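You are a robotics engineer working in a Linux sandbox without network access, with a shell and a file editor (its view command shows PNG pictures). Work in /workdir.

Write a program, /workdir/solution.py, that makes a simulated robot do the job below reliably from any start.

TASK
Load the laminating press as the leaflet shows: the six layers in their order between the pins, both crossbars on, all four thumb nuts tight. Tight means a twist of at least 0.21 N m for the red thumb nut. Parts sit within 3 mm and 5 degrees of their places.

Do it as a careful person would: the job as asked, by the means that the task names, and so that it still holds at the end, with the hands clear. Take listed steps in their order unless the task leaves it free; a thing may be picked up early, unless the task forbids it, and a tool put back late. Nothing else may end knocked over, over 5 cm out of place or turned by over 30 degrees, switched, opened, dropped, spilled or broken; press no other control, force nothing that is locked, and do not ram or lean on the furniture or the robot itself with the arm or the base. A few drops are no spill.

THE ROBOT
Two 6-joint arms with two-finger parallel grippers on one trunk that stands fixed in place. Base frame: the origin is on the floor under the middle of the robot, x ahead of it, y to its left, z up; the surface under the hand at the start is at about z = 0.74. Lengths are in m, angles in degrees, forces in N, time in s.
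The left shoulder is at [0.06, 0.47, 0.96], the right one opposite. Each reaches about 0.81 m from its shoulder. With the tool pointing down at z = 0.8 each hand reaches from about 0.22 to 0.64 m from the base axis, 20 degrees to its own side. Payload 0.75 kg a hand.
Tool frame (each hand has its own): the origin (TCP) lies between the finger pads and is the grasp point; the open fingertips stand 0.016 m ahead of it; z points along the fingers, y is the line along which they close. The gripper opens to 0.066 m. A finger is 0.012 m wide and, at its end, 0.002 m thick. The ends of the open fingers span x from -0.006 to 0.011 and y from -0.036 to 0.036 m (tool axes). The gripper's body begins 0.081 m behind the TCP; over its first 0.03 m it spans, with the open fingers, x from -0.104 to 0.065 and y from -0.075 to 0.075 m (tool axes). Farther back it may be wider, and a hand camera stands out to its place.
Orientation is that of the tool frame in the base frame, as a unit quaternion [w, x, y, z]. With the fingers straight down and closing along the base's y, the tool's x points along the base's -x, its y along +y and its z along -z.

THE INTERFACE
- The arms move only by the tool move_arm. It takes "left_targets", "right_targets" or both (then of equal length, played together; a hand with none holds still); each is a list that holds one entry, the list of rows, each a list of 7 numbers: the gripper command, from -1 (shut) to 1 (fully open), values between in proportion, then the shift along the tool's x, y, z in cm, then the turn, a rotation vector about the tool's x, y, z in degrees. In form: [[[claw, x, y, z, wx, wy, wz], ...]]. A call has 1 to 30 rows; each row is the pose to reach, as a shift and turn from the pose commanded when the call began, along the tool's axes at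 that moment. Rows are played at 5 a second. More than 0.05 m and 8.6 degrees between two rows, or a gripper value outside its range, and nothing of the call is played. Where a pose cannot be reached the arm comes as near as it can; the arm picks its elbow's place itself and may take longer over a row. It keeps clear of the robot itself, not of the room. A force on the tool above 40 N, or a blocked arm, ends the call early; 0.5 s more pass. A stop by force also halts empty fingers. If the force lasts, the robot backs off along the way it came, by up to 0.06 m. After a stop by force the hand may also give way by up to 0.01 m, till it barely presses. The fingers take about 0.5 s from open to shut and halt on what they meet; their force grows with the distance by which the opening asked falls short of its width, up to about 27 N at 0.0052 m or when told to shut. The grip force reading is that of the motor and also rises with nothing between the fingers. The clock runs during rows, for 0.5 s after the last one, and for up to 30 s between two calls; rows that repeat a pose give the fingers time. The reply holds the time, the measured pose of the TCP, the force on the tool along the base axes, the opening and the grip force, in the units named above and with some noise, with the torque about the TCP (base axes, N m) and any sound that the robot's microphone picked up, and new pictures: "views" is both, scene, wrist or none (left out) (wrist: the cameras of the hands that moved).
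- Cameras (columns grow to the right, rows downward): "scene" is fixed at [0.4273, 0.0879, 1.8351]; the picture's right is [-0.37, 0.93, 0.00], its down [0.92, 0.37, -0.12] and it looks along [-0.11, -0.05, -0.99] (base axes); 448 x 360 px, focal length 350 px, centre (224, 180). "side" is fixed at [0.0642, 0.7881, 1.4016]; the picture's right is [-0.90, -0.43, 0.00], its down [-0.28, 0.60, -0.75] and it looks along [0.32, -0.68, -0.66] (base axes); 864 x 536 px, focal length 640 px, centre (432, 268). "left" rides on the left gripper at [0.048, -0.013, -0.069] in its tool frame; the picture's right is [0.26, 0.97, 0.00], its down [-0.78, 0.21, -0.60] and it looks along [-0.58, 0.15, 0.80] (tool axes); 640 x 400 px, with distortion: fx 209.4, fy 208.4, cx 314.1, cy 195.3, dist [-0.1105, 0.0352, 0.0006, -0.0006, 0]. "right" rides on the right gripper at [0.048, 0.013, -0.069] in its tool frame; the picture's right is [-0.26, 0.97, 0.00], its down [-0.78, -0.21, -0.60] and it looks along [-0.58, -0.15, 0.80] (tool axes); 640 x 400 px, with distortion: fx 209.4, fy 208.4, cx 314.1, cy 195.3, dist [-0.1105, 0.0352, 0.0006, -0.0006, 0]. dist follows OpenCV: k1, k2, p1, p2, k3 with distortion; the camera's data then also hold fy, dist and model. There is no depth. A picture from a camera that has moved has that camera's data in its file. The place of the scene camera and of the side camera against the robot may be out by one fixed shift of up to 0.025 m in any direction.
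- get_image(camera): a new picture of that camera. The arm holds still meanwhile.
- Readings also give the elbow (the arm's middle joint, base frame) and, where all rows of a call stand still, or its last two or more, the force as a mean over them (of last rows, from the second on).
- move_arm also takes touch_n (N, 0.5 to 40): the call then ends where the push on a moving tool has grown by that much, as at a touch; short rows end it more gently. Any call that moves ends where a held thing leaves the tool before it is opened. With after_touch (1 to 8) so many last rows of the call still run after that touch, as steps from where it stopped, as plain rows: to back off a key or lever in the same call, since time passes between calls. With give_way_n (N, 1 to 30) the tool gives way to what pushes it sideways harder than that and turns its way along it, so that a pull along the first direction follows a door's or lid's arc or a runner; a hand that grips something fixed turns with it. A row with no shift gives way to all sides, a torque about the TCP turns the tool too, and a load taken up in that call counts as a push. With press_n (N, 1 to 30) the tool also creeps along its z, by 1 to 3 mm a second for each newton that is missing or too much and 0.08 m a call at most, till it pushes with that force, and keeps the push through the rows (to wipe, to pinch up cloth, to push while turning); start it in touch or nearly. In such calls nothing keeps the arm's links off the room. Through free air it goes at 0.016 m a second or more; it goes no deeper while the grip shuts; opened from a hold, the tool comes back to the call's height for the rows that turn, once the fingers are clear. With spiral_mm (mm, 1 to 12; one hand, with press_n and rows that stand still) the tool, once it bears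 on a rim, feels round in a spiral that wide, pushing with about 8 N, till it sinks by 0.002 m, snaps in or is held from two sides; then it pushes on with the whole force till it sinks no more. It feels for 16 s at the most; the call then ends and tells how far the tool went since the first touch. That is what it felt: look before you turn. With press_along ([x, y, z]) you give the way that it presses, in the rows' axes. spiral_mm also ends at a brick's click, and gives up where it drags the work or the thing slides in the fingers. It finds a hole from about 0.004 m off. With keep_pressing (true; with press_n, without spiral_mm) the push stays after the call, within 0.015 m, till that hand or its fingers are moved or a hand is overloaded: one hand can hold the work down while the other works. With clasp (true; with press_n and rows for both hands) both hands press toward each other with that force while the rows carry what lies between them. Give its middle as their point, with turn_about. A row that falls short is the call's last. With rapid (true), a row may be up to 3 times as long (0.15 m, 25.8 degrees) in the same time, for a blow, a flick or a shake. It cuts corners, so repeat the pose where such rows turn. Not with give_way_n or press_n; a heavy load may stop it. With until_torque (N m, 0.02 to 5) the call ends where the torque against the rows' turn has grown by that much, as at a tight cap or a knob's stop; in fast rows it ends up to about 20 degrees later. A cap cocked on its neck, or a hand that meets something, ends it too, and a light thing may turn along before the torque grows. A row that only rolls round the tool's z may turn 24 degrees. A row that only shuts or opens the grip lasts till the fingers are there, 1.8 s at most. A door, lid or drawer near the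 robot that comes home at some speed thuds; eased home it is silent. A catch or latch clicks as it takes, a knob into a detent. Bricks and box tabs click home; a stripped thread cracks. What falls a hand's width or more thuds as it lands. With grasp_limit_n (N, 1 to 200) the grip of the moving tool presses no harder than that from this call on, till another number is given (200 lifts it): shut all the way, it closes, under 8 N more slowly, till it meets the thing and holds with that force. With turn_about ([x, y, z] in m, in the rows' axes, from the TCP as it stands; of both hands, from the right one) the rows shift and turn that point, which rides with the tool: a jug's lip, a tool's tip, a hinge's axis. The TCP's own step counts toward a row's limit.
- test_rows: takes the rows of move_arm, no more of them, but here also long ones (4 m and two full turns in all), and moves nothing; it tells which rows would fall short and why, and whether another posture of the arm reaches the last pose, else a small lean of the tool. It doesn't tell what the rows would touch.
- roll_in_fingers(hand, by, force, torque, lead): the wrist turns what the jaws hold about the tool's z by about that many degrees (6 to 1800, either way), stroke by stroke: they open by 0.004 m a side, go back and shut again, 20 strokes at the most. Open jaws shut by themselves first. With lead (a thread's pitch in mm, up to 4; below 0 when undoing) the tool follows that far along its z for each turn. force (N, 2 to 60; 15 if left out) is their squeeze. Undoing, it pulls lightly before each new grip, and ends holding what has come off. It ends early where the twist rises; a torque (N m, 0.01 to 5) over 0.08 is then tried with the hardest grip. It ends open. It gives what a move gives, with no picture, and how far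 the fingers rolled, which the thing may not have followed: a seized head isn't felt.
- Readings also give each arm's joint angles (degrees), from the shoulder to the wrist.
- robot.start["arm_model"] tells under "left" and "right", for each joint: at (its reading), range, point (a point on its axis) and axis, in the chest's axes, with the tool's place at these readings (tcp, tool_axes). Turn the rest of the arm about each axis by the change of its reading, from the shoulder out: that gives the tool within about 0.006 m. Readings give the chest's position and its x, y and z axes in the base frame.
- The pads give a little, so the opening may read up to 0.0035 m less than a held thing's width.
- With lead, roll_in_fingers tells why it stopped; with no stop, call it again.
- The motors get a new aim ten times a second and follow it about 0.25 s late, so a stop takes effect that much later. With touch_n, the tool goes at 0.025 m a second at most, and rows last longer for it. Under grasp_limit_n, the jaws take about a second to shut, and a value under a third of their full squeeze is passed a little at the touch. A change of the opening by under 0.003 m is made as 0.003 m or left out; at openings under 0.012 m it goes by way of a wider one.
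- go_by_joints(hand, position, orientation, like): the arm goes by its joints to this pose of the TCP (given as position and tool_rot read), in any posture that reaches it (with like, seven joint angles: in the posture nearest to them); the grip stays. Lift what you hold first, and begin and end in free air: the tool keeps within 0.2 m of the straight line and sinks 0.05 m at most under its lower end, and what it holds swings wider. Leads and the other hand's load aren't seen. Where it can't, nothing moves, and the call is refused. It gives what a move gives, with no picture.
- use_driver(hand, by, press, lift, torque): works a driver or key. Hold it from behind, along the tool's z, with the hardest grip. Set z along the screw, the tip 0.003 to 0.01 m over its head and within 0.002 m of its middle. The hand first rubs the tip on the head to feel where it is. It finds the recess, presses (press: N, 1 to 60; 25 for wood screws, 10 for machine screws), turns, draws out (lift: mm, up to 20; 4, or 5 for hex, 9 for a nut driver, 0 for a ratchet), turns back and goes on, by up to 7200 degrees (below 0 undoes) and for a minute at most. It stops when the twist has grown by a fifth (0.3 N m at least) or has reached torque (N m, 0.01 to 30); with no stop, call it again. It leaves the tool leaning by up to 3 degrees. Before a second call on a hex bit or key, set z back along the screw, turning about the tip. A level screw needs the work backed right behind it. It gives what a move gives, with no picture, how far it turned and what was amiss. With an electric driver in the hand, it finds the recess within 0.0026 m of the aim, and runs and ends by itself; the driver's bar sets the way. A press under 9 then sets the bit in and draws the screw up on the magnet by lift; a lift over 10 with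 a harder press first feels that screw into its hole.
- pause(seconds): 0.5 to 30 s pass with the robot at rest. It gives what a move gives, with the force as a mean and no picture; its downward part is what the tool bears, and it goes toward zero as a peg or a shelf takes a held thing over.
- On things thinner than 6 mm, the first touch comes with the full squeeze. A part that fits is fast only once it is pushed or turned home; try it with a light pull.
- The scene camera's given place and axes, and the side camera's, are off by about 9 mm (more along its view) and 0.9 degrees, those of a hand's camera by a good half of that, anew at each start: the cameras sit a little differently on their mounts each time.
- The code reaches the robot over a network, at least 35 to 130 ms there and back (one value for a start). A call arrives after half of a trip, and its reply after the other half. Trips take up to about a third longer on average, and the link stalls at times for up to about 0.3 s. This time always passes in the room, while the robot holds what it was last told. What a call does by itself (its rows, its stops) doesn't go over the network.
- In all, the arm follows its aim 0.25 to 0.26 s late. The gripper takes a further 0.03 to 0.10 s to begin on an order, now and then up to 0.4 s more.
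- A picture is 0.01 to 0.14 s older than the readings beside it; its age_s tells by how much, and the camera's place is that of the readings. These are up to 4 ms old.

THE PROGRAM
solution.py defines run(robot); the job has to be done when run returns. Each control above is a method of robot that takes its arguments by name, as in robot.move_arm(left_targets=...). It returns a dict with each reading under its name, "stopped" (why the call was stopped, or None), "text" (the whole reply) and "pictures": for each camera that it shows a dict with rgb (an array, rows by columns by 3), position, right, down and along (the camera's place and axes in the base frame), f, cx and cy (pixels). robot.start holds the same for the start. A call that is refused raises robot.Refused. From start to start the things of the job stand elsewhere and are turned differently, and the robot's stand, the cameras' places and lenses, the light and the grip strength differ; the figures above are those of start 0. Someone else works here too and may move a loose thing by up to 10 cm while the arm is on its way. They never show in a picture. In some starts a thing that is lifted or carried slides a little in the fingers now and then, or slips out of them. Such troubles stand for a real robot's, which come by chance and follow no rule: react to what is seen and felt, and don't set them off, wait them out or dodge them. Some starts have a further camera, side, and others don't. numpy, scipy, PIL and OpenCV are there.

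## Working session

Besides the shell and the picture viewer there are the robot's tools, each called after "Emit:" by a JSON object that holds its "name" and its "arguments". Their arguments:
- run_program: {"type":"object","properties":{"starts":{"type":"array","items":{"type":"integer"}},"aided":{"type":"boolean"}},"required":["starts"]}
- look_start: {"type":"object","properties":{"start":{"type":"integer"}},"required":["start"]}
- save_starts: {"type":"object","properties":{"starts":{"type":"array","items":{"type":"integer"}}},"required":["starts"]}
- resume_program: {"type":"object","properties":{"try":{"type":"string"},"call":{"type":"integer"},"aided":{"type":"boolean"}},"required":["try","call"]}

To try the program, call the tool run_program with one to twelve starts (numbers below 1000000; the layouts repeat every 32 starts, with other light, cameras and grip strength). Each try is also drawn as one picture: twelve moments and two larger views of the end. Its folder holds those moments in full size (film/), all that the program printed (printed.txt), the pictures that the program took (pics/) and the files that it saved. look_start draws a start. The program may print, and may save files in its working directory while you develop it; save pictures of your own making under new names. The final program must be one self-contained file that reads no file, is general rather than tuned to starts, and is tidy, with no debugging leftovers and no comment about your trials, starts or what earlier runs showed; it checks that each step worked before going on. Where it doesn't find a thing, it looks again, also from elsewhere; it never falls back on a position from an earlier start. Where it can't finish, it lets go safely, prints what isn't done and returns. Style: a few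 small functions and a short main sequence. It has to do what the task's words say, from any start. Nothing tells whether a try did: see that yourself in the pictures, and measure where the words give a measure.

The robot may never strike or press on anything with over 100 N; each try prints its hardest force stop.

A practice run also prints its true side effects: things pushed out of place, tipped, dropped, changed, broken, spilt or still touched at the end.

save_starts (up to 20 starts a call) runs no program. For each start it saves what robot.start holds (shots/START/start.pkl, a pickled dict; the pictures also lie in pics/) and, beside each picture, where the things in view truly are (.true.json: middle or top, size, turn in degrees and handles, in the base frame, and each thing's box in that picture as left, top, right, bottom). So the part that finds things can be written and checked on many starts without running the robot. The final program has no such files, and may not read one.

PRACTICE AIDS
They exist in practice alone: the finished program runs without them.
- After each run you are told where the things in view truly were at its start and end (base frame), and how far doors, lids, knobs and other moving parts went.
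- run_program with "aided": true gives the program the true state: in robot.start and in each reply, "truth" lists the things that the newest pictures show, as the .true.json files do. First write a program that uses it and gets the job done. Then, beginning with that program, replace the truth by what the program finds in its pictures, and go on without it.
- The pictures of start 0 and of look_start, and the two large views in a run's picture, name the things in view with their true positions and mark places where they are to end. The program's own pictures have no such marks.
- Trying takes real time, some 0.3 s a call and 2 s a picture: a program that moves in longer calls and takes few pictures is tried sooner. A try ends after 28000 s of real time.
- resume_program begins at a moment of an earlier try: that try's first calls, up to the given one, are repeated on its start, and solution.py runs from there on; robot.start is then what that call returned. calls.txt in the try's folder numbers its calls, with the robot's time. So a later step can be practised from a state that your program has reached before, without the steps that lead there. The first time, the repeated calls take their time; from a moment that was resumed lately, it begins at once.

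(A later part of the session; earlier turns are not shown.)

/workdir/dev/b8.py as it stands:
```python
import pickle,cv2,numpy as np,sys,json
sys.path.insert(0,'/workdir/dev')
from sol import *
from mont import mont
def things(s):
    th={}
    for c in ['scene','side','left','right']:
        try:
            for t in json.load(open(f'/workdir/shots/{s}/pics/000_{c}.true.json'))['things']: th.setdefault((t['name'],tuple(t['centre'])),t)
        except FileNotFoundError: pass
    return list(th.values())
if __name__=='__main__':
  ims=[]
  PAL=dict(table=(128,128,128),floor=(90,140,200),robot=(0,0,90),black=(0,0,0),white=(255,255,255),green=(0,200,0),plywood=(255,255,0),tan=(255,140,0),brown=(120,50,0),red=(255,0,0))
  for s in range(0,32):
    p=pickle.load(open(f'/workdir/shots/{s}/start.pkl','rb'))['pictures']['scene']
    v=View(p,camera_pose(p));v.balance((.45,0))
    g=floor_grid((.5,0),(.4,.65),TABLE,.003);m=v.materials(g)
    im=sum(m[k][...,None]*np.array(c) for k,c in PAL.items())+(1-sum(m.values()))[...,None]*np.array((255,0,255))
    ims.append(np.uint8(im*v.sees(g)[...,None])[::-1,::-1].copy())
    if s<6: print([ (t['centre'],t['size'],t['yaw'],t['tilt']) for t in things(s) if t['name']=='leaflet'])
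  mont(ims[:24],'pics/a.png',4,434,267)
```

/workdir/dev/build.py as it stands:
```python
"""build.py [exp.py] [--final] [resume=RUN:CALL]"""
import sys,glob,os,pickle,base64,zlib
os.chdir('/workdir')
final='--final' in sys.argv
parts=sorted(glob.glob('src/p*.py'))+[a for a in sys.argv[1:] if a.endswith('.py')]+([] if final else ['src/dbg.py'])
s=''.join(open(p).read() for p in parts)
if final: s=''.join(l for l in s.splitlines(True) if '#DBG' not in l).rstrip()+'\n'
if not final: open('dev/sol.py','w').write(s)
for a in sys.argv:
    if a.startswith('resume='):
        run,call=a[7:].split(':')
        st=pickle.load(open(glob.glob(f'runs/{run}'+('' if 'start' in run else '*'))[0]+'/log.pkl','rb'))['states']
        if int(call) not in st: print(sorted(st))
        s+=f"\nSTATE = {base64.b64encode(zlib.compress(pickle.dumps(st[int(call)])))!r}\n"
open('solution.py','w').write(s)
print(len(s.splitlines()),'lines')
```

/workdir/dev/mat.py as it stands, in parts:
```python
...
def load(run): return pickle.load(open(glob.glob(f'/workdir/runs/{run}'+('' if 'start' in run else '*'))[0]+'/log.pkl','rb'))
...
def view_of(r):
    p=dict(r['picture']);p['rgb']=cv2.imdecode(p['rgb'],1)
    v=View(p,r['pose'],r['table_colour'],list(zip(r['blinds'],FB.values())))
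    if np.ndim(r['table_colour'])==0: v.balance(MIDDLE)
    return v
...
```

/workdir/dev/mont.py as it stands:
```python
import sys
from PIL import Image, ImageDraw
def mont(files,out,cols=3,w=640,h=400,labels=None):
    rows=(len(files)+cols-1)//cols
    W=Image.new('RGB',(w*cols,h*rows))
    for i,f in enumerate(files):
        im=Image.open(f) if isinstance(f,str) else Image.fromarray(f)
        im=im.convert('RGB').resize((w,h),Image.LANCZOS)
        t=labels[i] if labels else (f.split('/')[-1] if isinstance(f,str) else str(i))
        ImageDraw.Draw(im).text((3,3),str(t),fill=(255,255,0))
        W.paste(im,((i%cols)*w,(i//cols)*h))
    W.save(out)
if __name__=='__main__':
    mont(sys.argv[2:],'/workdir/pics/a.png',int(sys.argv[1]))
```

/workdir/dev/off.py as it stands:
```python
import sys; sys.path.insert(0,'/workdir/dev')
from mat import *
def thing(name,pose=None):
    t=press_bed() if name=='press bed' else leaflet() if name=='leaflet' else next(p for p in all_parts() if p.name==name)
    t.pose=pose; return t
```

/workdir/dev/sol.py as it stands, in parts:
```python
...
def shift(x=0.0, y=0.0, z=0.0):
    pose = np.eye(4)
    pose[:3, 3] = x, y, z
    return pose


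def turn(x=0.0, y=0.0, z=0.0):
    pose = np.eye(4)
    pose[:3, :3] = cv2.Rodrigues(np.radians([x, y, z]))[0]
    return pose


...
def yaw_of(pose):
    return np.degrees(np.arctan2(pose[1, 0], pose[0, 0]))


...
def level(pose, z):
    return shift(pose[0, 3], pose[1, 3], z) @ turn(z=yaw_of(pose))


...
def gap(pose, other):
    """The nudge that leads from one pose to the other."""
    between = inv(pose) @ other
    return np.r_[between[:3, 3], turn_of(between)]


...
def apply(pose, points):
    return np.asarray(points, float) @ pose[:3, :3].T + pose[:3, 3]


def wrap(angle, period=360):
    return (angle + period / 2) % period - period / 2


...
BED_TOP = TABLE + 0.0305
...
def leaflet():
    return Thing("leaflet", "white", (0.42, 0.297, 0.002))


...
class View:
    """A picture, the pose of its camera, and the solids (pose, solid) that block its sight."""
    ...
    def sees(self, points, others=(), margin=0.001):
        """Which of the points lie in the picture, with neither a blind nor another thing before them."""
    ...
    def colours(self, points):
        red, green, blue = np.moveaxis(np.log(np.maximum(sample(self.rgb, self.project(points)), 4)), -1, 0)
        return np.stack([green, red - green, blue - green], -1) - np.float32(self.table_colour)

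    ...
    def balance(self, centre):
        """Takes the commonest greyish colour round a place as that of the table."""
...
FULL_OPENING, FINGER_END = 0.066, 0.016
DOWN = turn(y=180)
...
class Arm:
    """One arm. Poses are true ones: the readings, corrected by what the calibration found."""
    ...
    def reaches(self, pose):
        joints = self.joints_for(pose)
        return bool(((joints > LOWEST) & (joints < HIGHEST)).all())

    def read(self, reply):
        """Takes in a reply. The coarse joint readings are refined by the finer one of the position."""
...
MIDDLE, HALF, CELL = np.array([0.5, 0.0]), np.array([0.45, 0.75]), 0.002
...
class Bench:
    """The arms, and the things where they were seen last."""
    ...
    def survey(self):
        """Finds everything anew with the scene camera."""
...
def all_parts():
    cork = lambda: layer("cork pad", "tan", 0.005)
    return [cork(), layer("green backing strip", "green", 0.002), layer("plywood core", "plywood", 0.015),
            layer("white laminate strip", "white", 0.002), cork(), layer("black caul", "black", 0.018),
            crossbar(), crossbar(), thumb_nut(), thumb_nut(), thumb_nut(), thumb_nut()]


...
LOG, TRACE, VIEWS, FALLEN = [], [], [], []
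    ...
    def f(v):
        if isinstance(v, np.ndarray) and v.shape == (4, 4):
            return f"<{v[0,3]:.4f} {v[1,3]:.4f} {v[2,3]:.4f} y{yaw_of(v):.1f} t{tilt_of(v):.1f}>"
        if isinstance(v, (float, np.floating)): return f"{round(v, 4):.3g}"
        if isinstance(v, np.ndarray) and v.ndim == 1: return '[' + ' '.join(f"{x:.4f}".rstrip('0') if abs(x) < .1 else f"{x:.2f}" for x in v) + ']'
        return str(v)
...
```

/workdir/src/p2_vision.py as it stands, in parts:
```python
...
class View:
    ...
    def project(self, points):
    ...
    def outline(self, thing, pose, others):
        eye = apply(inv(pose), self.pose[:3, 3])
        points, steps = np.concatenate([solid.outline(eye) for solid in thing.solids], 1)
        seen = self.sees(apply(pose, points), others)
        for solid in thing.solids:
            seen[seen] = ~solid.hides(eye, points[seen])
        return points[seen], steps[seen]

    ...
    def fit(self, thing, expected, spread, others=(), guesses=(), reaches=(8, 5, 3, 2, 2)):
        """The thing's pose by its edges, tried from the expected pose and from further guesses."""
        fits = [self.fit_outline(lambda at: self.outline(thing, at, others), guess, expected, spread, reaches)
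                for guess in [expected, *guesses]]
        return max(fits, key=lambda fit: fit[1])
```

```bash
cd /workdir && cat > dev/sv.py <<'E'
"""sv.py starts: offline survey on the saved start pictures (arms hide much)"""
import sys,json,os; sys.path.insert(0,'/workdir/dev')
import sol
from sol import *
from b8 import things
class R:
    def get_image(self,camera): return self.start
Bench.make_way=lambda *a:None
_sb=Bench.survey_bed
def sb(self,view):
    t=[t for t in T if 'press' in t['name']][0];tp=level(shift(*t['centre'])@turn(z=t['yaw']),BED_TOP);p0=view.pose
    try: _sb(self,view)
    except Trouble: pass
    if self.bed.pose is None or norm((self.bed.pose-tp)[:2,3])>.06:
        view.pose=self.scene_pose=p0;self.bed.pose=tp;self.rough=True
        dark=(view.colours(apply(tp,self.bed.face))[:,0]<-.7).mean()
        if dark<.15: out.append(f'BED dark{dark:.2f}')
Bench.survey_bed=sb
for s in map(int,sys.argv[1:]):
    r=R();r.start=pickle.load(open(f'/workdir/shots/{s}/start.pkl','rb'));b=Bench(r,all_parts());T=things(s);sol.VIEWS.clear();out=[];b.rough=False
    try: b.survey()
    except Trouble as e: print(s,e);continue
    off=b.bed.pose[:2,3]-[t for t in T if 'press' in t['name']][0]['centre'][:2]
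    p=r.start['pictures']['scene'];v=View(p,b.scene_pose);v.balance(MIDDLE)
    for t in T:
        c=[p for p in b.parts if p.name in t['name']]
        if not c: continue
        d=min([9]+[norm(p.pose[:2,3]-off-t['centre'][:2]) for p in c if p.pose is not None])
        pts=apply(shift(*off)@shift(*t['centre'])@turn(z=t['yaw']),c[0].face)
        dark=(v.colours(pts)[:,0]<-.65).mean()
        if d>.025+.03*b.rough and dark<.25: out.append(f"{t['name'][:8]} {d:.2f} dark{dark:.1f} seen{v.sees(pts).mean():.1f}")
    for L in [t for t in T if 'leaflet' in t['name']][:1]:
        e=(b.leaflet.pose[:2,3]-off-L['centre'][:2])*1000-(-25,0);y=wrap(yaw_of(b.leaflet.pose)-L['yaw'],180)
        if norm(e)>25+30*b.rough or abs(y)>5: out.append(f'leaflet {e.round()} {y:.0f}')
    if out: print(s,(off*1000).round(),out,flush=True)
E
(python3 dev/sv.py 114 $(seq 200 239) > /tmp/a.txt &  python3 dev/sv.py $(seq 240 278) > /tmp/b.txt; wait); cat /tmp/a.txt /tmp/b.txt
```

```text
114 [0. 0.] ['cork pad 0.58 dark0.1 seen1.0', 'beech cr 0.15 dark0.1 seen1.0']
200 [22. -5.] ['green ba 9.00 dark0.0 seen1.0', 'black ca 0.93 dark0.0 seen1.0', 'beech cr 0.19 dark0.0 seen1.0']
203 [-8.  8.] ['white la 9.00 dark0.0 seen1.0', 'black ca 0.23 dark0.2 seen1.0']
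204 [-13. -15.] ['green ba 9.00 dark0.1 seen1.0', 'white la 9.00 dark0.1 seen1.0', 'black ca 0.49 dark0.1 seen1.0']
205 [ 0. 14.] ['beech cr 0.12 dark0.0 seen1.0']
207 [ 7. -1.] ['black ca 0.60 dark0.0 seen1.0', 'beech cr 0.17 dark0.2 seen1.0']
209 [-14. -33.] ['black ca 0.58 dark0.2 seen1.0']
210 [-21. -14.] ['green ba 9.00 dark0.1 seen1.0', 'black ca 0.18 dark0.2 seen1.0']
212 [  2. -14.] ['green ba 9.00 dark0.1 seen1.0', 'black ca 0.76 dark0.0 seen1.0']
213 [-20. -27.] ['plywood  0.03 dark0.1 seen1.0', 'white la 9.00 dark0.1 seen1.0']
215 [0. 0.] ['BED dark0.12']
216 [  0. -30.] ['white la 0.04 dark0.0 seen1.0', 'black ca 0.15 dark0.1 seen1.0']
217 [  4. -21.] ['cork pad 0.03 dark0.0 seen1.0', 'green ba 0.03 dark0.0 seen1.0', 'plywood  0.03 dark0.1 seen1.0', 'white la 0.03 dark0.1 seen1.0', 'cork pad 0.04 dark0.2 seen1.0', 'black ca 0.03 dark0.0 seen1.0', 'beech cr 0.03 dark0.0 seen1.0', 'beech cr 0.04 dark0.0 seen1.0', 'red thum 0.03 dark0.0 seen1.0', 'red thum 0.03 dark0.0 seen1.0', 'red thum 0.03 dark0.0 seen1.0', 'red thum 0.03 dark0.0 seen1.0', 'leaflet [ 7. 39.] 1']
221 [ -8. -59.] ['cork pad 0.03 dark0.0 seen1.0', 'green ba 0.04 dark0.1 seen1.0', 'white la 0.03 dark0.0 seen1.0', 'cork pad 0.03 dark0.0 seen1.0', 'black ca 0.03 dark0.0 seen1.0', 'beech cr 0.03 dark0.0 seen1.0', 'beech cr 0.03 dark0.0 seen1.0', 'red thum 0.03 dark0.0 seen1.0', 'red thum 0.03 dark0.0 seen1.0', 'red thum 0.03 dark0.0 seen1.0']
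222 [-16.   8.] ['green ba 0.03 dark0.1 seen1.0', 'plywood  9.00 dark0.1 seen1.0']
223 [ 6. -0.] ['white la 9.00 dark0.0 seen1.0']
224 [-35.   7.] ['white la 0.50 dark0.2 seen1.0']
225 [ 23. -21.] ['white la 9.00 dark0.1 seen1.0']
227 [0. 0.] ['BED dark0.08']
229 [1. 5.] ['white la 9.00 dark0.1 seen1.0', 'beech cr 0.19 dark0.1 seen1.0']
231 [10. -5.] ['white la 9.00 dark0.0 seen1.0']
232 [31. 12.] ['beech cr 0.19 dark0.2 seen1.0']
236 [0. 0.] ['BED dark0.09']
237 [-26.   5.] ['green ba 9.00 dark0.0 seen1.0', 'black ca 0.63 dark0.0 seen1.0', 'beech cr 9.00 dark0.0 seen1.0', 'beech cr 9.00 dark0.2 seen1.0']
240 [0. 0.] ['BED dark0.12', 'cork pad 0.06 dark0.0 seen1.0', 'green ba 0.06 dark0.0 seen1.0', 'beech cr 0.06 dark0.0 seen1.0', 'beech cr 0.06 dark0.0 seen1.0', 'red thum 0.06 dark0.0 seen1.0', 'red thum 0.06 dark0.0 seen1.0']
242 [-6. -9.] ['green ba 9.00 dark0.1 seen1.0']
243 [21.  9.] ['white la 9.00 dark0.0 seen1.0']
245 [0. 0.] ['BED dark0.08', 'white la 9.00 dark0.0 seen1.0']
246 [0. 0.] ['BED dark0.12', 'beech cr 0.17 dark0.2 seen1.0']
248 [-11.  14.] ['green ba 9.00 dark0.2 seen1.0']
249 [0. 0.] ['BED dark0.13']
250 [-15.  29.] ['black ca 0.79 dark0.2 seen1.0']
252 [ -4. -12.] ['white la 9.00 dark0.1 seen1.0']
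253 [ -7. -26.] ['black ca 0.12 dark0.2 seen1.0']
255 [ 7. 26.] ['white la 9.00 dark0.2 seen1.0', 'black ca 0.58 dark0.2 seen1.0']
256 [-15. -20.] ['red thum 0.19 dark0.0 seen1.0', 'leaflet [-0. 66.] 0']
257 [-3.  2.] ['cork pad 0.43 dark0.2 seen1.0']
258 [-16.   8.] ['black ca 0.15 dark0.2 seen1.0']
259 [0. 0.] ['BED dark0.10', 'green ba 9.00 dark0.0 seen1.0']
260 [ 38. -11.] ['red thum 0.22 dark0.0 seen1.0']
261 [0. 0.] ['BED dark0.06', 'green ba 9.00 dark0.0 seen1.0', 'black ca 0.77 dark0.0 seen1.0']
262 [-26.   5.] ['white la 0.03 dark0.1 seen1.0']
264 [-26.   2.] ['green ba 9.00 dark0.0 seen1.0', 'black ca 0.14 dark0.0 seen1.0']
265 [  3. -10.] ['black ca 0.28 dark0.2 seen1.0']
268 [-7.  9.] ['white la 9.00 dark0.1 seen1.0']
269 [0. 0.] ['beech cr 9.00 dark0.0 seen1.0', 'beech cr 9.00 dark0.1 seen1.0']
273 [ 5. -1.] ['plywood  0.03 dark0.0 seen1.0', 'black ca 0.16 dark0.2 seen1.0']
274 [29. -2.] ['green ba 9.00 dark0.1 seen1.0', 'plywood  0.04 dark0.2 seen1.0', 'beech cr 0.16 dark0.1 seen1.0']
276 [24. -1.] ['green ba 0.04 dark0.0 seen1.0']
277 [  4. -13.] ['white la 9.00 dark0.0 seen1.0']
278 [-29.   9.] ['cork pad 0.16 dark0.2 seen1.0', 'beech cr 0.17 dark0.1 seen1.0']
```

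```bash
cd /workdir && python3 - <<'E'
s=open('dev/sv.py').read()
s=s.replace("_sb=Bench.survey_bed",'''def hidden(b,v,pts):
    m=np.zeros(v.rgb.shape[:2],np.uint8)
    for a in b.arms:
        P=np.array([a.shoulder,b.robot.start[a.side+'_elbow'],apply(a.pose,(0,0,-.2)),apply(a.pose,(0,0,-.1)),apply(a.pose,(-.1,0,-.11)),apply(a.pose,(0,.05,-.09)),apply(a.pose,(0,-.05,-.09)),a.pose[:3,3]])
        cv2.polylines(m,[np.int32(v.project(P))],False,1,60)
    u=np.clip(np.int32(v.project(pts)),0,(447,359));return m[u[:,1],u[:,0]].mean()
_sb=Bench.survey_bed''')
s=s.replace("dark=(view.colours(apply(tp,self.bed.face))[:,0]<-.7).mean()","dark=hidden(self,view,apply(tp,self.bed.face))")
s=s.replace("dark=(v.colours(pts)[:,0]<-.65).mean()","dark=hidden(b,v,pts)").replace("d>.025+.03*b.rough","d>.05+.03*b.rough")
open('dev/sv.py','w').write(s)
E
(python3 dev/sv.py 114 $(seq 200 239) > /tmp/a.txt &  python3 dev/sv.py $(seq 240 278) > /tmp/b.txt; wait); cat /tmp/a.txt /tmp/b.txt
```

```text
217 [  4. -21.] ['leaflet [ 7. 39.] 1']
256 [-15. -20.] ['leaflet [-0. 66.] 0']
```

```bash
cd /workdir && cat > dev/e22.py <<'E'


def run(robot):
    arm = Arm(robot, "left")
    out = []
    for opening in (0.064, 0.0):
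      for yaw, lean in ((0, 0), (180, 0), (90, 0), (-90, 0), (90, 24), (90, -24), (-90, 24), (-90, -24)):
        for x in (0.19, 0.21, 0.23, 0.25, 0.27):
            poses = [shift(x, 0.09, 0.83 - 0.003 * k) @ turn(z=yaw) @ turn(y=lean) @ DOWN for k in range(30)]
            rows = [[2 * opening / FULL_OPENING - 1, *(gap(arm.pose, p) * np.repeat([100, 1], 3)).tolist()] for p in poses]
            r = robot.robot.test_rows(left_targets=[rows])
            out.append(f"{opening} {yaw} {lean} {x} {arm.reaches(poses[-1])} {sorted(r) if not out else ''} {r['text']}")
    open('probe.txt', 'w').write('\n'.join(out))
E
python3 dev/build.py dev/e22.py
```

```text
1634 lines
```

Emit:
{"name": "run_program", "arguments": {"starts": [111], "aided": true}}

```text
start 111: the program ran to its end; ended at 8 s after 80 calls; force stops 0; side effects: none; picture: runs/033_start111/film.png
truly, at the start (base frame, m): press bed middle [0.377, 0.037, 0.8], turned -80.0 degrees; cork pad middle [0.423, 0.311, 0.756], turned -104.0 degrees; green backing strip middle [0.261, -0.265, 0.763], turned -81.0 degrees; plywood core middle [0.234, 0.091, 0.747], turned -92.0 degrees; white laminate strip middle [0.268, 0.35, 0.755], turned -104.0 degrees; cork pad middle [0.424, -0.238, 0.756], turned -81.0 degrees; black caul middle [0.322, -0.347, 0.761], turned -70.0 degrees; beech crossbar middle [0.545, 0.131, 0.749], turned -90.0 degrees; beech crossbar middle [0.519, -0.04, 0.749], turned -90.0 degrees; red thumb nut middle [0.53, 0.381, 0.749], turned 80.0 degrees; red thumb nut middle [0.525, 0.274, 0.749], turned -110.0 degrees; red thumb nut middle [0.528, -0.192, 0.749], turned -18.0 degrees; red thumb nut middle [0.625, -0.172, 0.749], turned -170.0 degrees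; batten rest middle [0.346, 0.331, 0.747], turned -104.0 degrees; batten rest middle [0.345, -0.251, 0.747], turned -81.0 degrees; leaflet middle [0.733, 0.111, 0.873], turned -72.0 degrees
truly, at the end (base frame, m): press bed middle [0.377, 0.037, 0.8], turned -80.0 degrees; cork pad middle [0.423, 0.311, 0.756], turned -104.0 degrees; green backing strip middle [0.261, -0.265, 0.763], turned -81.0 degrees; plywood core middle [0.234, 0.091, 0.747], turned -92.0 degrees; white laminate strip middle [0.268, 0.35, 0.755], turned -104.0 degrees; cork pad middle [0.424, -0.238, 0.756], turned -81.0 degrees; black caul middle [0.322, -0.347, 0.761], turned -70.0 degrees; beech crossbar middle [0.545, 0.131, 0.749], turned -90.0 degrees; beech crossbar middle [0.519, -0.04, 0.749], turned -90.0 degrees; red thumb nut middle [0.53, 0.381, 0.749], turned 80.0 degrees; red thumb nut middle [0.525, 0.274, 0.749], turned -110.0 degrees; red thumb nut middle [0.528, -0.192, 0.749], turned -18.0 degrees; red thumb nut middle [0.625, -0.172, 0.749], turned -170.0 degrees; batten rest middle [0.346, 0.331, 0.747], turned -104.0 degrees; batten rest middle [0.345, -0.251, 0.747], turned -81.0 degrees; leaflet middle [0.733, 0.111, 0.873], turned -72.0 degrees
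```

```bash
cd /workdir && head -3 runs/029*/probe.txt | cut -c1-900;  cut -c1-150 runs/029*/probe.txt | head -90
```

```text
head: cannot open 'runs/029*/probe.txt' for reading: No such file or directory
cut: 'runs/029*/probe.txt': No such file or directory
```

```bash
cd /workdir && ls runs | tail -5; head -1 runs/033*/probe.txt | cut -c1-700;  cut -c1-130 runs/033*/probe.txt | head -90
```

```text
028_start121
028_start122
028_start86
028_start98
033_start111
0.064 0 0 0.19 True ['left hand would fall short', 'pictures', 'stopped', 'text', 'truth'] left hand would fall short: row 8, 9, 10, 11, 12, 13, 14, 15, 16, 17, 18, 19, 20, 21, 22, 23, 24, 25, 26, 27, 28, 29, 30 (row 8: the arm would meet the robot's body; short by 0.005 m and 0.0 degrees; no clear posture reaches the last pose from here; it does with the tool turned by [0.0, 30.0, 0.0] degrees about the base axes)
0.064 0 0 0.19 True ['left hand would fall short', 'pictures', 'stopped', 'text', 'truth'] left hand would fall short: row 8, 9, 1
0.064 0 0 0.21 True  left hand would fall short: row 26, 27, 28, 29, 30 (row 26: the arm would meet the robot's body; short by 0.0
0.064 0 0 0.23 True  left hand would fall short: row 27, 28, 29, 30 (row 27: the arm would meet the robot's body; short by 0.005 m
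0.064 0 0 0.25 True  every row is in reach
0.064 0 0 0.27 True  every row is in reach
0.064 180 0 0.19 True  left hand would fall short: row 10, 11, 12, 13, 14, 15, 16, 17, 18, 19, 20, 21, 22, 23, 24, 25, 26, 27, 28,
0.064 180 0 0.21 True  every row is in reach
0.064 180 0 0.23 True  every row is in reach
0.064 180 0 0.25 True  every row is in reach
0.064 180 0 0.27 True  every row is in reach
0.064 90 0 0.19 True  left hand would fall short: row 1, 2, 3, 4, 5, 6, 7, 8, 9, 10, 11, 12, 13, 14, 15, 16, 17, 18, 19, 20, 21, 2
0.064 90 0 0.21 True  left hand would fall short: row 1, 2, 3, 4, 5, 6, 7, 8, 9, 10, 11, 12, 13, 14, 15, 16, 17, 18, 19, 20, 21, 2
0.064 90 0 0.23 True  left hand would fall short: row 13, 14, 15, 16, 17, 18, 19, 20, 21, 22, 23, 24, 25, 26, 27, 28, 29, 30 (row 
0.064 90 0 0.25 True  left hand would fall short: row 27, 28, 29, 30 (row 27: the arm would meet the robot's body; short by 0.003 
0.064 90 0 0.27 True  every row is in reach
0.064 -90 0 0.19 True  left hand would fall short: row 1, 2, 3, 4, 5, 6, 7, 8, 9, 10, 11, 12, 13, 14, 15, 16, 17, 18, 19, 20, 21, 
0.064 -90 0 0.21 True  left hand would fall short: row 1, 2, 3, 4, 5, 6, 7, 8, 9, 10, 11, 12, 13, 14, 15, 16, 17, 18, 19, 20, 21, 
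0.064 -90 0 0.23 True  left hand would fall short: row 13, 14, 15, 16, 17, 18, 19, 20, 21, 22, 23, 24, 25, 26, 27, 28, 29, 30 (row
0.064 -90 0 0.25 True  left hand would fall short: row 28, 29, 30 (row 28: the arm would meet the robot's body; short by 0.004 m a
0.064 -90 0 0.27 True  every row is in reach
0.064 90 24 0.19 False  left hand would fall short: row 1, 2, 3, 4, 5, 6, 7, 8, 9, 10, 11, 12, 13, 14, 15, 16, 17, 18, 19, 20, 21,
0.064 90 24 0.21 False  left hand would fall short: row 1, 2, 3, 4, 5, 6, 7, 8, 9, 10, 11, 12, 13, 14, 15, 16, 17, 18, 19, 20, 21,
0.064 90 24 0.23 True  left hand would fall short: row 10, 11, 12, 13, 14, 15, 16, 17, 18, 19, 20, 21, 22, 23, 24, 25, 26, 27, 28,
0.064 90 24 0.25 True  left hand would fall short: row 26, 27, 28, 29 (row 26: the arm would meet the robot's body; short by 0.005
0.064 90 24 0.27 True  every row is in reach
0.064 90 -24 0.19 True  left hand would fall short: row 1, 2, 3, 4, 5, 6, 7, 8, 9, 10, 11, 12, 13, 14, 15, 16, 17, 18, 19, 20, 21,
0.064 90 -24 0.21 True  left hand would fall short: row 1, 2, 3, 4, 5, 6, 7, 8, 9, 10, 11, 12, 13, 14, 15, 16, 17, 18, 19, 20, 21,
0.064 90 -24 0.23 True  left hand would fall short: row 11, 12, 13, 14, 15, 16, 17, 18, 19, 20, 21, 22, 23, 24, 25, 26, 27, 28, 29
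0.064 90 -24 0.25 True  left hand would fall short: row 26, 27, 28, 29, 30 (row 26: the arm would meet the robot's body; short by 
0.064 90 -24 0.27 True  every row is in reach
0.064 -90 24 0.19 True  left hand would fall short: row 1, 2, 3, 4, 5, 6, 7, 8, 9, 10, 11, 12, 13, 14, 15, 16, 17, 18, 19, 20, 21,
0.064 -90 24 0.21 True  left hand would fall short: row 1, 2, 3, 4, 5, 6, 7, 8, 9, 10, 11, 12, 13, 14, 15, 16, 17, 18, 19, 20, 21,
0.064 -90 24 0.23 True  left hand would fall short: row 10, 11, 12, 13, 14, 15, 16, 17, 18, 19, 20, 21, 22, 23, 24, 25, 26, 27, 28
0.064 -90 24 0.25 True  left hand would fall short: row 26, 27, 28, 29 (row 26: the arm would meet the robot's body; short by 0.00
0.064 -90 24 0.27 True  every row is in reach
0.064 -90 -24 0.19 False  left hand would fall short: row 1, 2, 3, 4, 5, 6, 7, 8, 9, 10, 11, 12, 13, 14, 15, 16, 17, 18, 19, 20, 2
0.064 -90 -24 0.21 False  left hand would fall short: row 1, 2, 3, 4, 5, 6, 7, 8, 9, 10, 11, 12, 13, 14, 15, 16, 17, 18, 19, 20, 2
0.064 -90 -24 0.23 True  left hand would fall short: row 10, 11, 12, 13, 14, 15, 16, 17, 18, 19, 20, 21, 22, 23, 24, 25, 26, 27, 2
0.064 -90 -24 0.25 True  left hand would fall short: row 26, 27, 28, 29 (row 26: the arm would meet the robot's body; short by 0.0
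0.064 -90 -24 0.27 True  every row is in reach
0.0 0 0 0.19 True  left hand would fall short: row 8, 9, 10, 11, 12, 13, 14, 15, 16, 17, 18, 19, 20, 21, 22, 23, 24, 25, 26, 27, 2
0.0 0 0 0.21 True  left hand would fall short: row 26, 27, 28, 29, 30 (row 26: the arm would meet the robot's body; short by 0.004
0.0 0 0 0.23 True  left hand would fall short: row 27, 28, 29, 30 (row 27: the arm would meet the robot's body; short by 0.005 m a
0.0 0 0 0.25 True  every row is in reach
0.0 0 0 0.27 True  every row is in reach
0.0 180 0 0.19 True  left hand would fall short: row 10, 11, 12, 13, 14, 15, 16, 17, 18, 19, 20, 21, 22, 23, 24, 25, 26, 27, 28, 2
0.0 180 0 0.21 True  every row is in reach
0.0 180 0 0.23 True  every row is in reach
0.0 180 0 0.25 True  every row is in reach
0.0 180 0 0.27 True  every row is in reach
0.0 90 0 0.19 True  left hand would fall short: row 1, 2, 3, 4, 5, 6, 7, 8, 9, 10, 11, 12, 13, 14, 15, 16, 17, 18, 19, 20, 21, 22,
0.0 90 0 0.21 True  left hand would fall short: row 1, 2, 3, 4, 5, 6, 7, 8, 9, 10, 11, 12, 13, 14, 15, 16, 17, 18, 19, 20, 21, 22,
0.0 90 0 0.23 True  left hand would fall short: row 13, 14, 15, 16, 17, 18, 19, 20, 21, 22, 23, 24, 25, 26, 27, 28, 29, 30 (row 13
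0.0 90 0 0.25 True  left hand would fall short: row 27, 28, 29, 30 (row 27: the arm would meet the robot's body; short by 0.003 m 
0.0 90 0 0.27 True  every row is in reach
0.0 -90 0 0.19 True  left hand would fall short: row 1, 2, 3, 4, 5, 6, 7, 8, 9, 10, 11, 12, 13, 14, 15, 16, 17, 18, 19, 20, 21, 22
0.0 -90 0 0.21 True  left hand would fall short: row 1, 2, 3, 4, 5, 6, 7, 8, 9, 10, 11, 12, 13, 14, 15, 16, 17, 18, 19, 20, 21, 22
0.0 -90 0 0.23 True  left hand would fall short: row 13, 14, 15, 16, 17, 18, 19, 20, 21, 22, 23, 24, 25, 26, 27, 28, 29, 30 (row 1
0.0 -90 0 0.25 True  left hand would fall short: row 28, 29, 30 (row 28: the arm would meet the robot's body; short by 0.004 m and
0.0 -90 0 0.27 True  every row is in reach
0.0 90 24 0.19 False  left hand would fall short: row 1, 2, 3, 4, 5, 6, 7, 8, 9, 10, 11, 12, 13, 14, 15, 16, 17, 18, 19, 20, 21, 2
0.0 90 24 0.21 False  left hand would fall short: row 1, 2, 3, 4, 5, 6, 7, 8, 9, 10, 11, 12, 13, 14, 15, 16, 17, 18, 19, 20, 21, 2
0.0 90 24 0.23 True  left hand would fall short: row 10, 11, 12, 13, 14, 15, 16, 17, 18, 19, 20, 21, 22, 23, 24, 25, 26, 27, 28, 2
0.0 90 24 0.25 True  left hand would fall short: row 26, 27, 28, 29 (row 26: the arm would meet the robot's body; short by 0.005 m
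0.0 90 24 0.27 True  every row is in reach
0.0 90 -24 0.19 True  left hand would fall short: row 1, 2, 3, 4, 5, 6, 7, 8, 9, 10, 11, 12, 13, 14, 15, 16, 17, 18, 19, 20, 21, 2
0.0 90 -24 0.21 True  left hand would fall short: row 1, 2, 3, 4, 5, 6, 7, 8, 9, 10, 11, 12, 13, 14, 15, 16, 17, 18, 19, 20, 21, 2
0.0 90 -24 0.23 True  left hand would fall short: row 11, 12, 13, 14, 15, 16, 17, 18, 19, 20, 21, 22, 23, 24, 25, 26, 27, 28, 29, 
0.0 90 -24 0.25 True  left hand would fall short: row 26, 27, 28, 29, 30 (row 26: the arm would meet the robot's body; short by 0.
0.0 90 -24 0.27 True  every row is in reach
0.0 -90 24 0.19 True  left hand would fall short: row 1, 2, 3, 4, 5, 6, 7, 8, 9, 10, 11, 12, 13, 14, 15, 16, 17, 18, 19, 20, 21, 2
0.0 -90 24 0.21 True  left hand would fall short: row 1, 2, 3, 4, 5, 6, 7, 8, 9, 10, 11, 12, 13, 14, 15, 16, 17, 18, 19, 20, 21, 2
0.0 -90 24 0.23 True  left hand would fall short: row 10, 11, 12, 13, 14, 15, 16, 17, 18, 19, 20, 21, 22, 23, 24, 25, 26, 27, 28, 
0.0 -90 24 0.25 True  left hand would fall short: row 26, 27, 28, 29 (row 26: the arm would meet the robot's body; short by 0.005 
0.0 -90 24 0.27 True  every row is in reach
0.0 -90 -24 0.19 False  left hand would fall short: row 1, 2, 3, 4, 5, 6, 7, 8, 9, 10, 11, 12, 13, 14, 15, 16, 17, 18, 19, 20, 21,
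0.0 -90 -24 0.21 False  left hand would fall short: row 1, 2, 3, 4, 5, 6, 7, 8, 9, 10, 11, 12, 13, 14, 15, 16, 17, 18, 19, 20, 21,
0.0 -90 -24 0.23 True  left hand would fall short: row 10, 11, 12, 13, 14, 15, 16, 17, 18, 19, 20, 21, 22, 23, 24, 25, 26, 27, 28,
0.0 -90 -24 0.25 True  left hand would fall short: row 26, 27, 28, 29 (row 26: the arm would meet the robot's body; short by 0.005
0.0 -90 -24 0.27 True  every row is in reach
```

```bash
cd /workdir && df -h . | tail -1; ls -la runs/028_*/log.pkl; for s in 107 115; do echo == $s; grep -nE "DROPPED thumb" runs/028_start$s/trace.txt | cut -c1-150; tail -n 200 runs/028_start$s/trace.txt | grep -E "FALLEN|ASIDE|PLAN|near|TROUBLE|TEXT|SLIDE|DROPPED| at " | tail -n 42 | head -22 | cut -c1-220; done
```

```text
/dev/vda        252G  3.5G   78G   5% /
-rw-r--r-- 1 agent agent 27031819 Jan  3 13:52 runs/028_start101/log.pkl
-rw-r--r-- 1 agent agent  8207377 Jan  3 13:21 runs/028_start111/log.pkl
-rw-r--r-- 1 agent agent  9979818 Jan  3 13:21 runs/028_start113/log.pkl
-rw-r--r-- 1 agent agent 18255394 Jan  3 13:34 runs/028_start114/log.pkl
-rw-r--r-- 1 agent agent 39270000 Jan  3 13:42 runs/028_start115/log.pkl
-rw-r--r-- 1 agent agent 26717625 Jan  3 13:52 runs/028_start116/log.pkl
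-rw-r--r-- 1 agent agent 22709811 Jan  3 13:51 runs/028_start120/log.pkl
-rw-r--r-- 1 agent agent 28650704 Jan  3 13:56 runs/028_start121/log.pkl
-rw-r--r-- 1 agent agent 30079879 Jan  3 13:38 runs/028_start86/log.pkl
-rw-r--r-- 1 agent agent 24052405 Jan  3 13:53 runs/028_start98/log.pkl
== 107
323:670 v161: DROPPED thumb nut <0.4651 0.1388 0.8969 y-139.8 t0.9> [155.22 -52.80 127.05]
683 v165: FALLEN thumb nut <0.4680 0.1750 0.7580 y0.0 t0.0> 0.878 <0.4658 0.1774 0.7464 y-144.9 t89.4> [0.0121 1.00 -0.0102] [([0.475, 0.161, 0.755], 36.0, 90)]
683 v165: PLAN thumb nut left 0.513 0.486 None
690 v168: FALLEN thumb nut <0.4658 0.1774 0.7464 y-144.9 t89.4> 0.885 <0.4662 0.1777 0.7483 y-145.2 t88.9> [-0.0132 1.00 -0.0184] [([0.475, 0.161, 0.755], 36.0, 90)]
690 v168: ASIDE thumb nut left <0.5540 0.3060 0.7580 y0.0 t0.0> 3.96 <0.0000 0.0115 -0.0014 y-90.0 t54.0>
695 v169:   near [0.95 0.27 1.98 0.24 0.17 0.] 0.234 [([0.475, 0.161, 0.755], 36.0, 90)]
695 v169: TROUBLE the thumb nut is not where it was
710 v173: FALLEN thumb nut <0.4680 0.1750 0.7580 y0.0 t0.0> 0.894 <0.4657 0.1771 0.7467 y-145.1 t89.2> [-0.0061 1.00 -0.0142] [([0.475, 0.161, 0.755], 36.0, 90)]
710 v173: PLAN thumb nut left 0.513 0.486 None
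717 v176: FALLEN thumb nut <0.4657 0.1771 0.7467 y-145.1 t89.2> 0.873 <0.4667 0.1778 0.7468 y-145.4 t89.3> [-0.0003 1.00 -0.0114] [([0.475, 0.161, 0.755], 36.0, 90)]
717 v176: ASIDE thumb nut left <0.5540 0.3060 0.7580 y0.0 t0.0> 3.96 <0.0000 0.0115 -0.0014 y-90.0 t54.0>
722 v177:   near [1.67 1.61 1.50 0.32 0.38 -0.] 0.169 [([0.475, 0.161, 0.755], 36.0, 90)]
722 v177: TROUBLE the thumb nut is not where it was
737 v181: FALLEN thumb nut <0.4680 0.1750 0.7580 y0.0 t0.0> 0.886 <0.4655 0.1775 0.7485 y-144.9 t89.1> [0.0063 1.00 -0.0162] [([0.475, 0.161, 0.755], 36.0, 90)]
737 v181: PLAN thumb nut left 0.512 0.486 None
744 v184: FALLEN thumb nut <0.4655 0.1775 0.7485 y-144.9 t89.1> 0.877 <0.4666 0.1777 0.7466 y-145.1 t89.0> [-0.0059 1.00 -0.0166] [([0.475, 0.161, 0.755], 36.0, 90)]
744 v184: ASIDE thumb nut left <0.5540 0.3060 0.7580 y0.0 t0.0> 3.96 <0.0000 0.0115 -0.0014 y-90.0 t54.0>
749 v185:   near [1.59 1.99 1.02 0.16 0.35 0.] 0.181 [([0.475, 0.161, 0.755], 36.0, 90)]
749 v185: TROUBLE the thumb nut is not where it was
764 v189: FALLEN thumb nut <0.4680 0.1750 0.7580 y0.0 t0.0> 0.887 <0.4657 0.1776 0.7492 y-144.6 t88.7> [-0.0128 1.00 -0.0229] [([0.475, 0.161, 0.755], 36.0, 90)]
764 v189: PLAN thumb nut left 0.512 0.486 None
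771 v192: FALLEN thumb nut <0.4657 0.1776 0.7492 y-144.6 t88.7> 0.892 <0.4664 0.1775 0.7479 y-144.7 t88.9> [0.005 1.00 -0.019] [([0.475, 0.161, 0.755], 36.0, 90)]
771 v192: ASIDE thumb nut left <0.5540 0.3060 0.7580 y0.0 t0.0> 3.96 <0.0000 0.0115 -0.0014 y-90.0 t54.0>
== 115
231:509 v116: DROPPED thumb nut <0.4195 0.1345 0.9010 y-146.5 t0.1> [104.77 -68.70 131.30]
522 v120: FALLEN thumb nut <0.5460 0.1900 0.7580 y0.0 t0.0> 0.823 <0.5438 0.1911 0.7455 y-141.9 t89.5> [-0.0052 1.00 -0.0089] [([0.578, 0.161, 0.755], 37.0, 90)]
522 v120: PLAN thumb nut left 0.593 0.478 None
529 v123: FALLEN thumb nut <0.5438 0.1911 0.7455 y-141.9 t89.5> 0.802 <0.5446 0.1918 0.7475 y-141.9 t89.4> [-0.0102 1.00 -0.0113] [([0.578, 0.161, 0.755], 37.0, 90)]
529 v123: ASIDE thumb nut left <0.5520 0.3180 0.7580 y0.0 t0.0> 3.52 <-0.0028 0.0106 -0.0002 y-75.0 t48.0>
534 v124:   near [2.34 0.44 -0.99 0.0444 0.12 0.] 0.174 [([0.578, 0.161, 0.755], 37.0, 90)]
534 v124: TROUBLE the thumb nut is not where it was
549 v128: FALLEN thumb nut <0.5460 0.1900 0.7580 y0.0 t0.0> 0.795 <0.5440 0.1908 0.7456 y-141.8 t89.5> [-0.0001 1.00 -0.0091] [([0.578, 0.161, 0.755], 37.0, 90)]
549 v128: PLAN thumb nut left 0.594 0.478 None
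556 v131: FALLEN thumb nut <0.5440 0.1908 0.7456 y-141.8 t89.5> 0.799 <0.5449 0.1917 0.7460 y-141.7 t89.6> [-0.0056 1.00 -0.0074] [([0.578, 0.161, 0.755], 37.0, 90)]
556 v131: ASIDE thumb nut left <0.5520 0.3180 0.7580 y0.0 t0.0> 3.52 <-0.0028 0.0106 -0.0002 y-75.0 t48.0>
561 v132:   near [1.04 -1.22 -0.40 0.0656 0.19 0.] 0.141 [([0.578, 0.161, 0.755], 37.0, 90)]
561 v132: TROUBLE the thumb nut is not where it was
576 v136: FALLEN thumb nut <0.5460 0.1900 0.7580 y0.0 t0.0> 0.813 <0.5440 0.1908 0.7448 y-142.2 t89.9> [0.0034 1.00 -0.0022] [([0.578, 0.161, 0.755], 37.0, 90)]
576 v136: PLAN thumb nut left 0.594 0.478 None
583 v139: FALLEN thumb nut <0.5440 0.1908 0.7448 y-142.2 t89.9> 0.76 <0.5445 0.1918 0.7473 y-141.6 t89.0> [-0.0091 1.00 -0.0171] [([0.578, 0.161, 0.755], 37.0, 90)]
583 v139: ASIDE thumb nut left <0.5520 0.3180 0.7580 y0.0 t0.0> 3.52 <-0.0028 0.0106 -0.0002 y-75.0 t48.0>
588 v140:   near [1.95 0.96 -0.81 -0.0114 -0.0572 0.] 0.165 [([0.578, 0.161, 0.755], 37.0, 90)]
588 v140: TROUBLE the thumb nut is not where it was
603 v144: FALLEN thumb nut <0.5460 0.1900 0.7580 y0.0 t0.0> 0.804 <0.5440 0.1911 0.7462 y-141.4 t89.7> [0.0028 1.00 -0.0057] [([0.578, 0.161, 0.755], 37.0, 90)]
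603 v144: PLAN thumb nut left 0.594 0.478 None
610 v147: FALLEN thumb nut <0.5440 0.1911 0.7462 y-141.4 t89.7> 0.766 <0.5451 0.1914 0.7463 y-141.8 t89.2> [0.003 1.00 -0.0148] [([0.578, 0.161, 0.755], 37.0, 90)]
610 v147: ASIDE thumb nut left <0.5520 0.3180 0.7580 y0.0 t0.0> 3.52 <-0.0028 0.0106 -0.0002 y-75.0 t48.0>
```

```bash
cd /workdir && grep -E "FALLEN thumb|DROPPED thumb|TROUBLE" runs/028_start86/trace.txt | tail -16 | head -6 | cut -c1-220; grep -hE "FALLEN thumb" runs/02[3-8]*/trace.txt | awk '{print $NF}' | sort | uniq -c | sort -k2 -n | tr '\n' ' '; ls -la runs/02[3-7]*/log.pkl | wc -l; for f in runs/02[3-8]*/trace.txt; do grep -HE "FALLEN thumb" $f | grep -vE " 0\)\]" | head -1 | cut -c1-250; done
```

```text
461 v112: FALLEN thumb nut <0.4357 0.3931 0.7374 y-0.2 t16.4> 0.665 <0.4359 0.3929 0.7363 y-0.2 t16.5> [-0.28 0.0164 -0.96] [([0.459, 0.388, 0.753], -89.0, 164)]
466 v113: TROUBLE the thumb nut is not where it was
481 v117: FALLEN thumb nut <0.4350 0.3910 0.7580 y0.0 t0.0> 0.658 <0.4355 0.3930 0.7367 y-0.1 t16.4> [-0.28 0.0082 -0.96] [([0.459, 0.388, 0.753], -89.0, 164)]
488 v120: FALLEN thumb nut <0.4355 0.3930 0.7367 y-0.1 t16.4> 0.664 <0.4368 0.3948 0.7567 y-0.2 t5.7> [-0.0314 -0.0951 0.99] [([0.459, 0.388, 0.753], -89.0, 164)]
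493 v121: TROUBLE the thumb nut is not where it was
508 v125: FALLEN thumb nut <0.4350 0.3910 0.7580 y0.0 t0.0> 0.668 <0.4370 0.3950 0.7569 y-0.1 t4.8> [-0.0166 -0.0823 1.00] [([0.459, 0.388, 0.753], -89.0, 164)]
     37 0)]       7 41)]       2 66)]      44 90)]      10 164)]       6 166)]       4 180)] 36
runs/023_start1/trace.txt:567 v129: FALLEN thumb nut <0.5220 0.2950 0.7580 y0.0 t0.0> 0.7244 <0.5247 0.2956 0.7442 y0.4 t14.2> [0.24 0.0654 -0.97] [([0.542, 0.288, 0.752], -173.0, 166)]
runs/023_start11/trace.txt:451 v110: FALLEN thumb nut <0.3870 -0.1460 0.7580 y0.0 t0.0> 0.7249 <0.3888 -0.1431 0.7414 y0.2 t1.9> [-0.0267 -0.0206 -1.00] [([0.415, -0.161, 0.749], 167.0, 180)]
runs/023_start12/trace.txt:559 v131: FALLEN thumb nut <0.6510 -0.5180 0.7580 y0.0 t0.0> 0.6974 <0.6515 -0.5190 0.7382 y0.1 t4.0> [0.0367 0.0601 -1.00] [([0.636, -0.337, 0.759], -103.0, 66)]
runs/023_start16/trace.txt:540 v130: FALLEN thumb nut <0.5460 0.0070 0.7580 y0.0 t0.0> 0.8507 <0.5518 0.0065 0.7509 y28.7 t40.5> [0.0279 0.65 0.76] [([0.534, -0.011, 0.752], -135.0, 41)]
runs/023_start5/trace.txt:555 v132: FALLEN thumb nut <0.6810 0.2890 0.7580 y0.0 t0.0> 0.9407 <0.6810 0.2885 0.7536 y-65.7 t38.1> [0.13 0.60 0.79] [([0.672, 0.283, 0.752], -135.0, 41)]
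runs/028_start107/trace.txt:683 v165: FALLEN thumb nut <0.4680 0.1750 0.7580 y0.0 t0.0> 0.878 <0.4658 0.1774 0.7464 y-144.9 t89.4> [0.0121 1.00 -0.0102] [([0.475, 0.161, 0.755], 36.0, 90)]
runs/028_start115/trace.txt:522 v120: FALLEN thumb nut <0.5460 0.1900 0.7580 y0.0 t0.0> 0.823 <0.5438 0.1911 0.7455 y-141.9 t89.5> [-0.0052 1.00 -0.0089] [([0.578, 0.161, 0.755], 37.0, 90)]
runs/028_start121/trace.txt:507 v117: FALLEN thumb nut <0.4920 0.0700 0.7580 y0.0 t0.0> 0.874 <0.4949 0.0724 0.7504 y148.7 t88.9> [-0.0105 1.00 -0.0194] [([0.458, 0.073, 0.755], -31.0, 90)]
runs/028_start86/trace.txt:454 v109: FALLEN thumb nut <0.4350 0.3910 0.7580 y0.0 t0.0> 0.668 <0.4357 0.3931 0.7374 y-0.2 t16.4> [-0.28 0.0163 -0.96] [([0.459, 0.388, 0.753], -89.0, 164)]
```

```bash
cd /workdir && python3 dev/build.py; cat > dev/t.py <<'E'
import sys; sys.path.insert(0,'/workdir/dev')
from off import *
ims=[]
for run,ids in (('028_start86',(113,121,129)),('028_start115',(124,132,140))):
    V=load(run)['views']
    for i in ids:
        v=view_of(V[i]);f=V[i]['fits'][0];n=thing('thumb nut');e=f['expected']
        fl=shift(z=-.012)@turn(x=180)
        res=[]
        for flip in (np.eye(4),fl):
            p,s=v.fit(n,e@flip,(.008,.008,.008,5,5,.01),guesses=[shift(z=z)@e@flip for z in(-.006,.006,.012)],reaches=(12,8,5,3,2,2))
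            res.append((s,p));print(run,i,round(f['share'],2),round(s,2),((p-e@flip)[:3,3]*1000).round(1),p[2].round(3))
        s,p=max(res,key=lambda r:r[0]);uv=v.project(apply(p,v.outline(n,p,())[0]));c=np.int32(uv.mean(0));x0,y0=np.maximum(c-70,0)
        im=cv2.resize(v.picture['rgb'][y0:y0+140,x0:x0+140],None,fx=3,fy=3,interpolation=cv2.INTER_CUBIC)
        for u in (uv-(x0,y0)+.5)*3: cv2.circle(im,tuple(np.int32(u)),1,(0,255,0),-1)
        ims.append(im)
    for i in range(ids[0]-3,ids[0]):
        v=view_of(V[i]);x0,y0=np.int32(v.project(p[:3,3]))-25
        ims.append(cv2.resize(v.picture['rgb'][y0:y0+50,x0:x0+50],(420,420),interpolation=cv2.INTER_CUBIC))
mont(ims,'pics/a.png',6,250,250)
E
python3 dev/t.py
```

```text
1621 lines
028_start86 113 0.24 0.81 [-1.  -0.6  7.1] [-0.292  0.003 -0.956  0.743]
028_start86 113 0.24 0.53 [-0.8 -1.2  6.6] [-0.272 -0.019  0.962  0.754]
028_start86 121 0.47 0.69 [-0.8  0.3 -1.5] [ 0.066 -0.216  0.974  0.755]
028_start86 121 0.47 0.86 [-0.5 -1.4 -2.8] [-0.286  0.019 -0.958  0.742]
028_start86 129 0.45 0.46 [ 1.1 -0.4 -0.6] [-0.     1.     0.014  0.744]
028_start86 129 0.45 0.67 [0.7 0.7 1.5] [-0.001 -0.998 -0.063  0.745]
028_start115 124 0.17 0.96 [-2.3 -2.6  5.4] [-0.01   1.     0.011  0.753]
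028_start115 124 0.17 0.4 [-2.5 -2.8  5.1] [-0.01  -1.     0.001  0.753]
028_start115 132 0.14 0.96 [-2.7 -2.1  7.1] [-0.006  1.     0.007  0.753]
028_start115 132 0.14 0.4 [-2.6 -2.3  6.7] [-0.006 -1.    -0.015  0.753]
028_start115 140 0.16 0.97 [-2.1 -2.6  5.5] [-0.009  1.     0.004  0.753]
028_start115 140 0.16 0.41 [-2.  -3.1  5. ] [-0.009 -0.999 -0.032  0.752]
```

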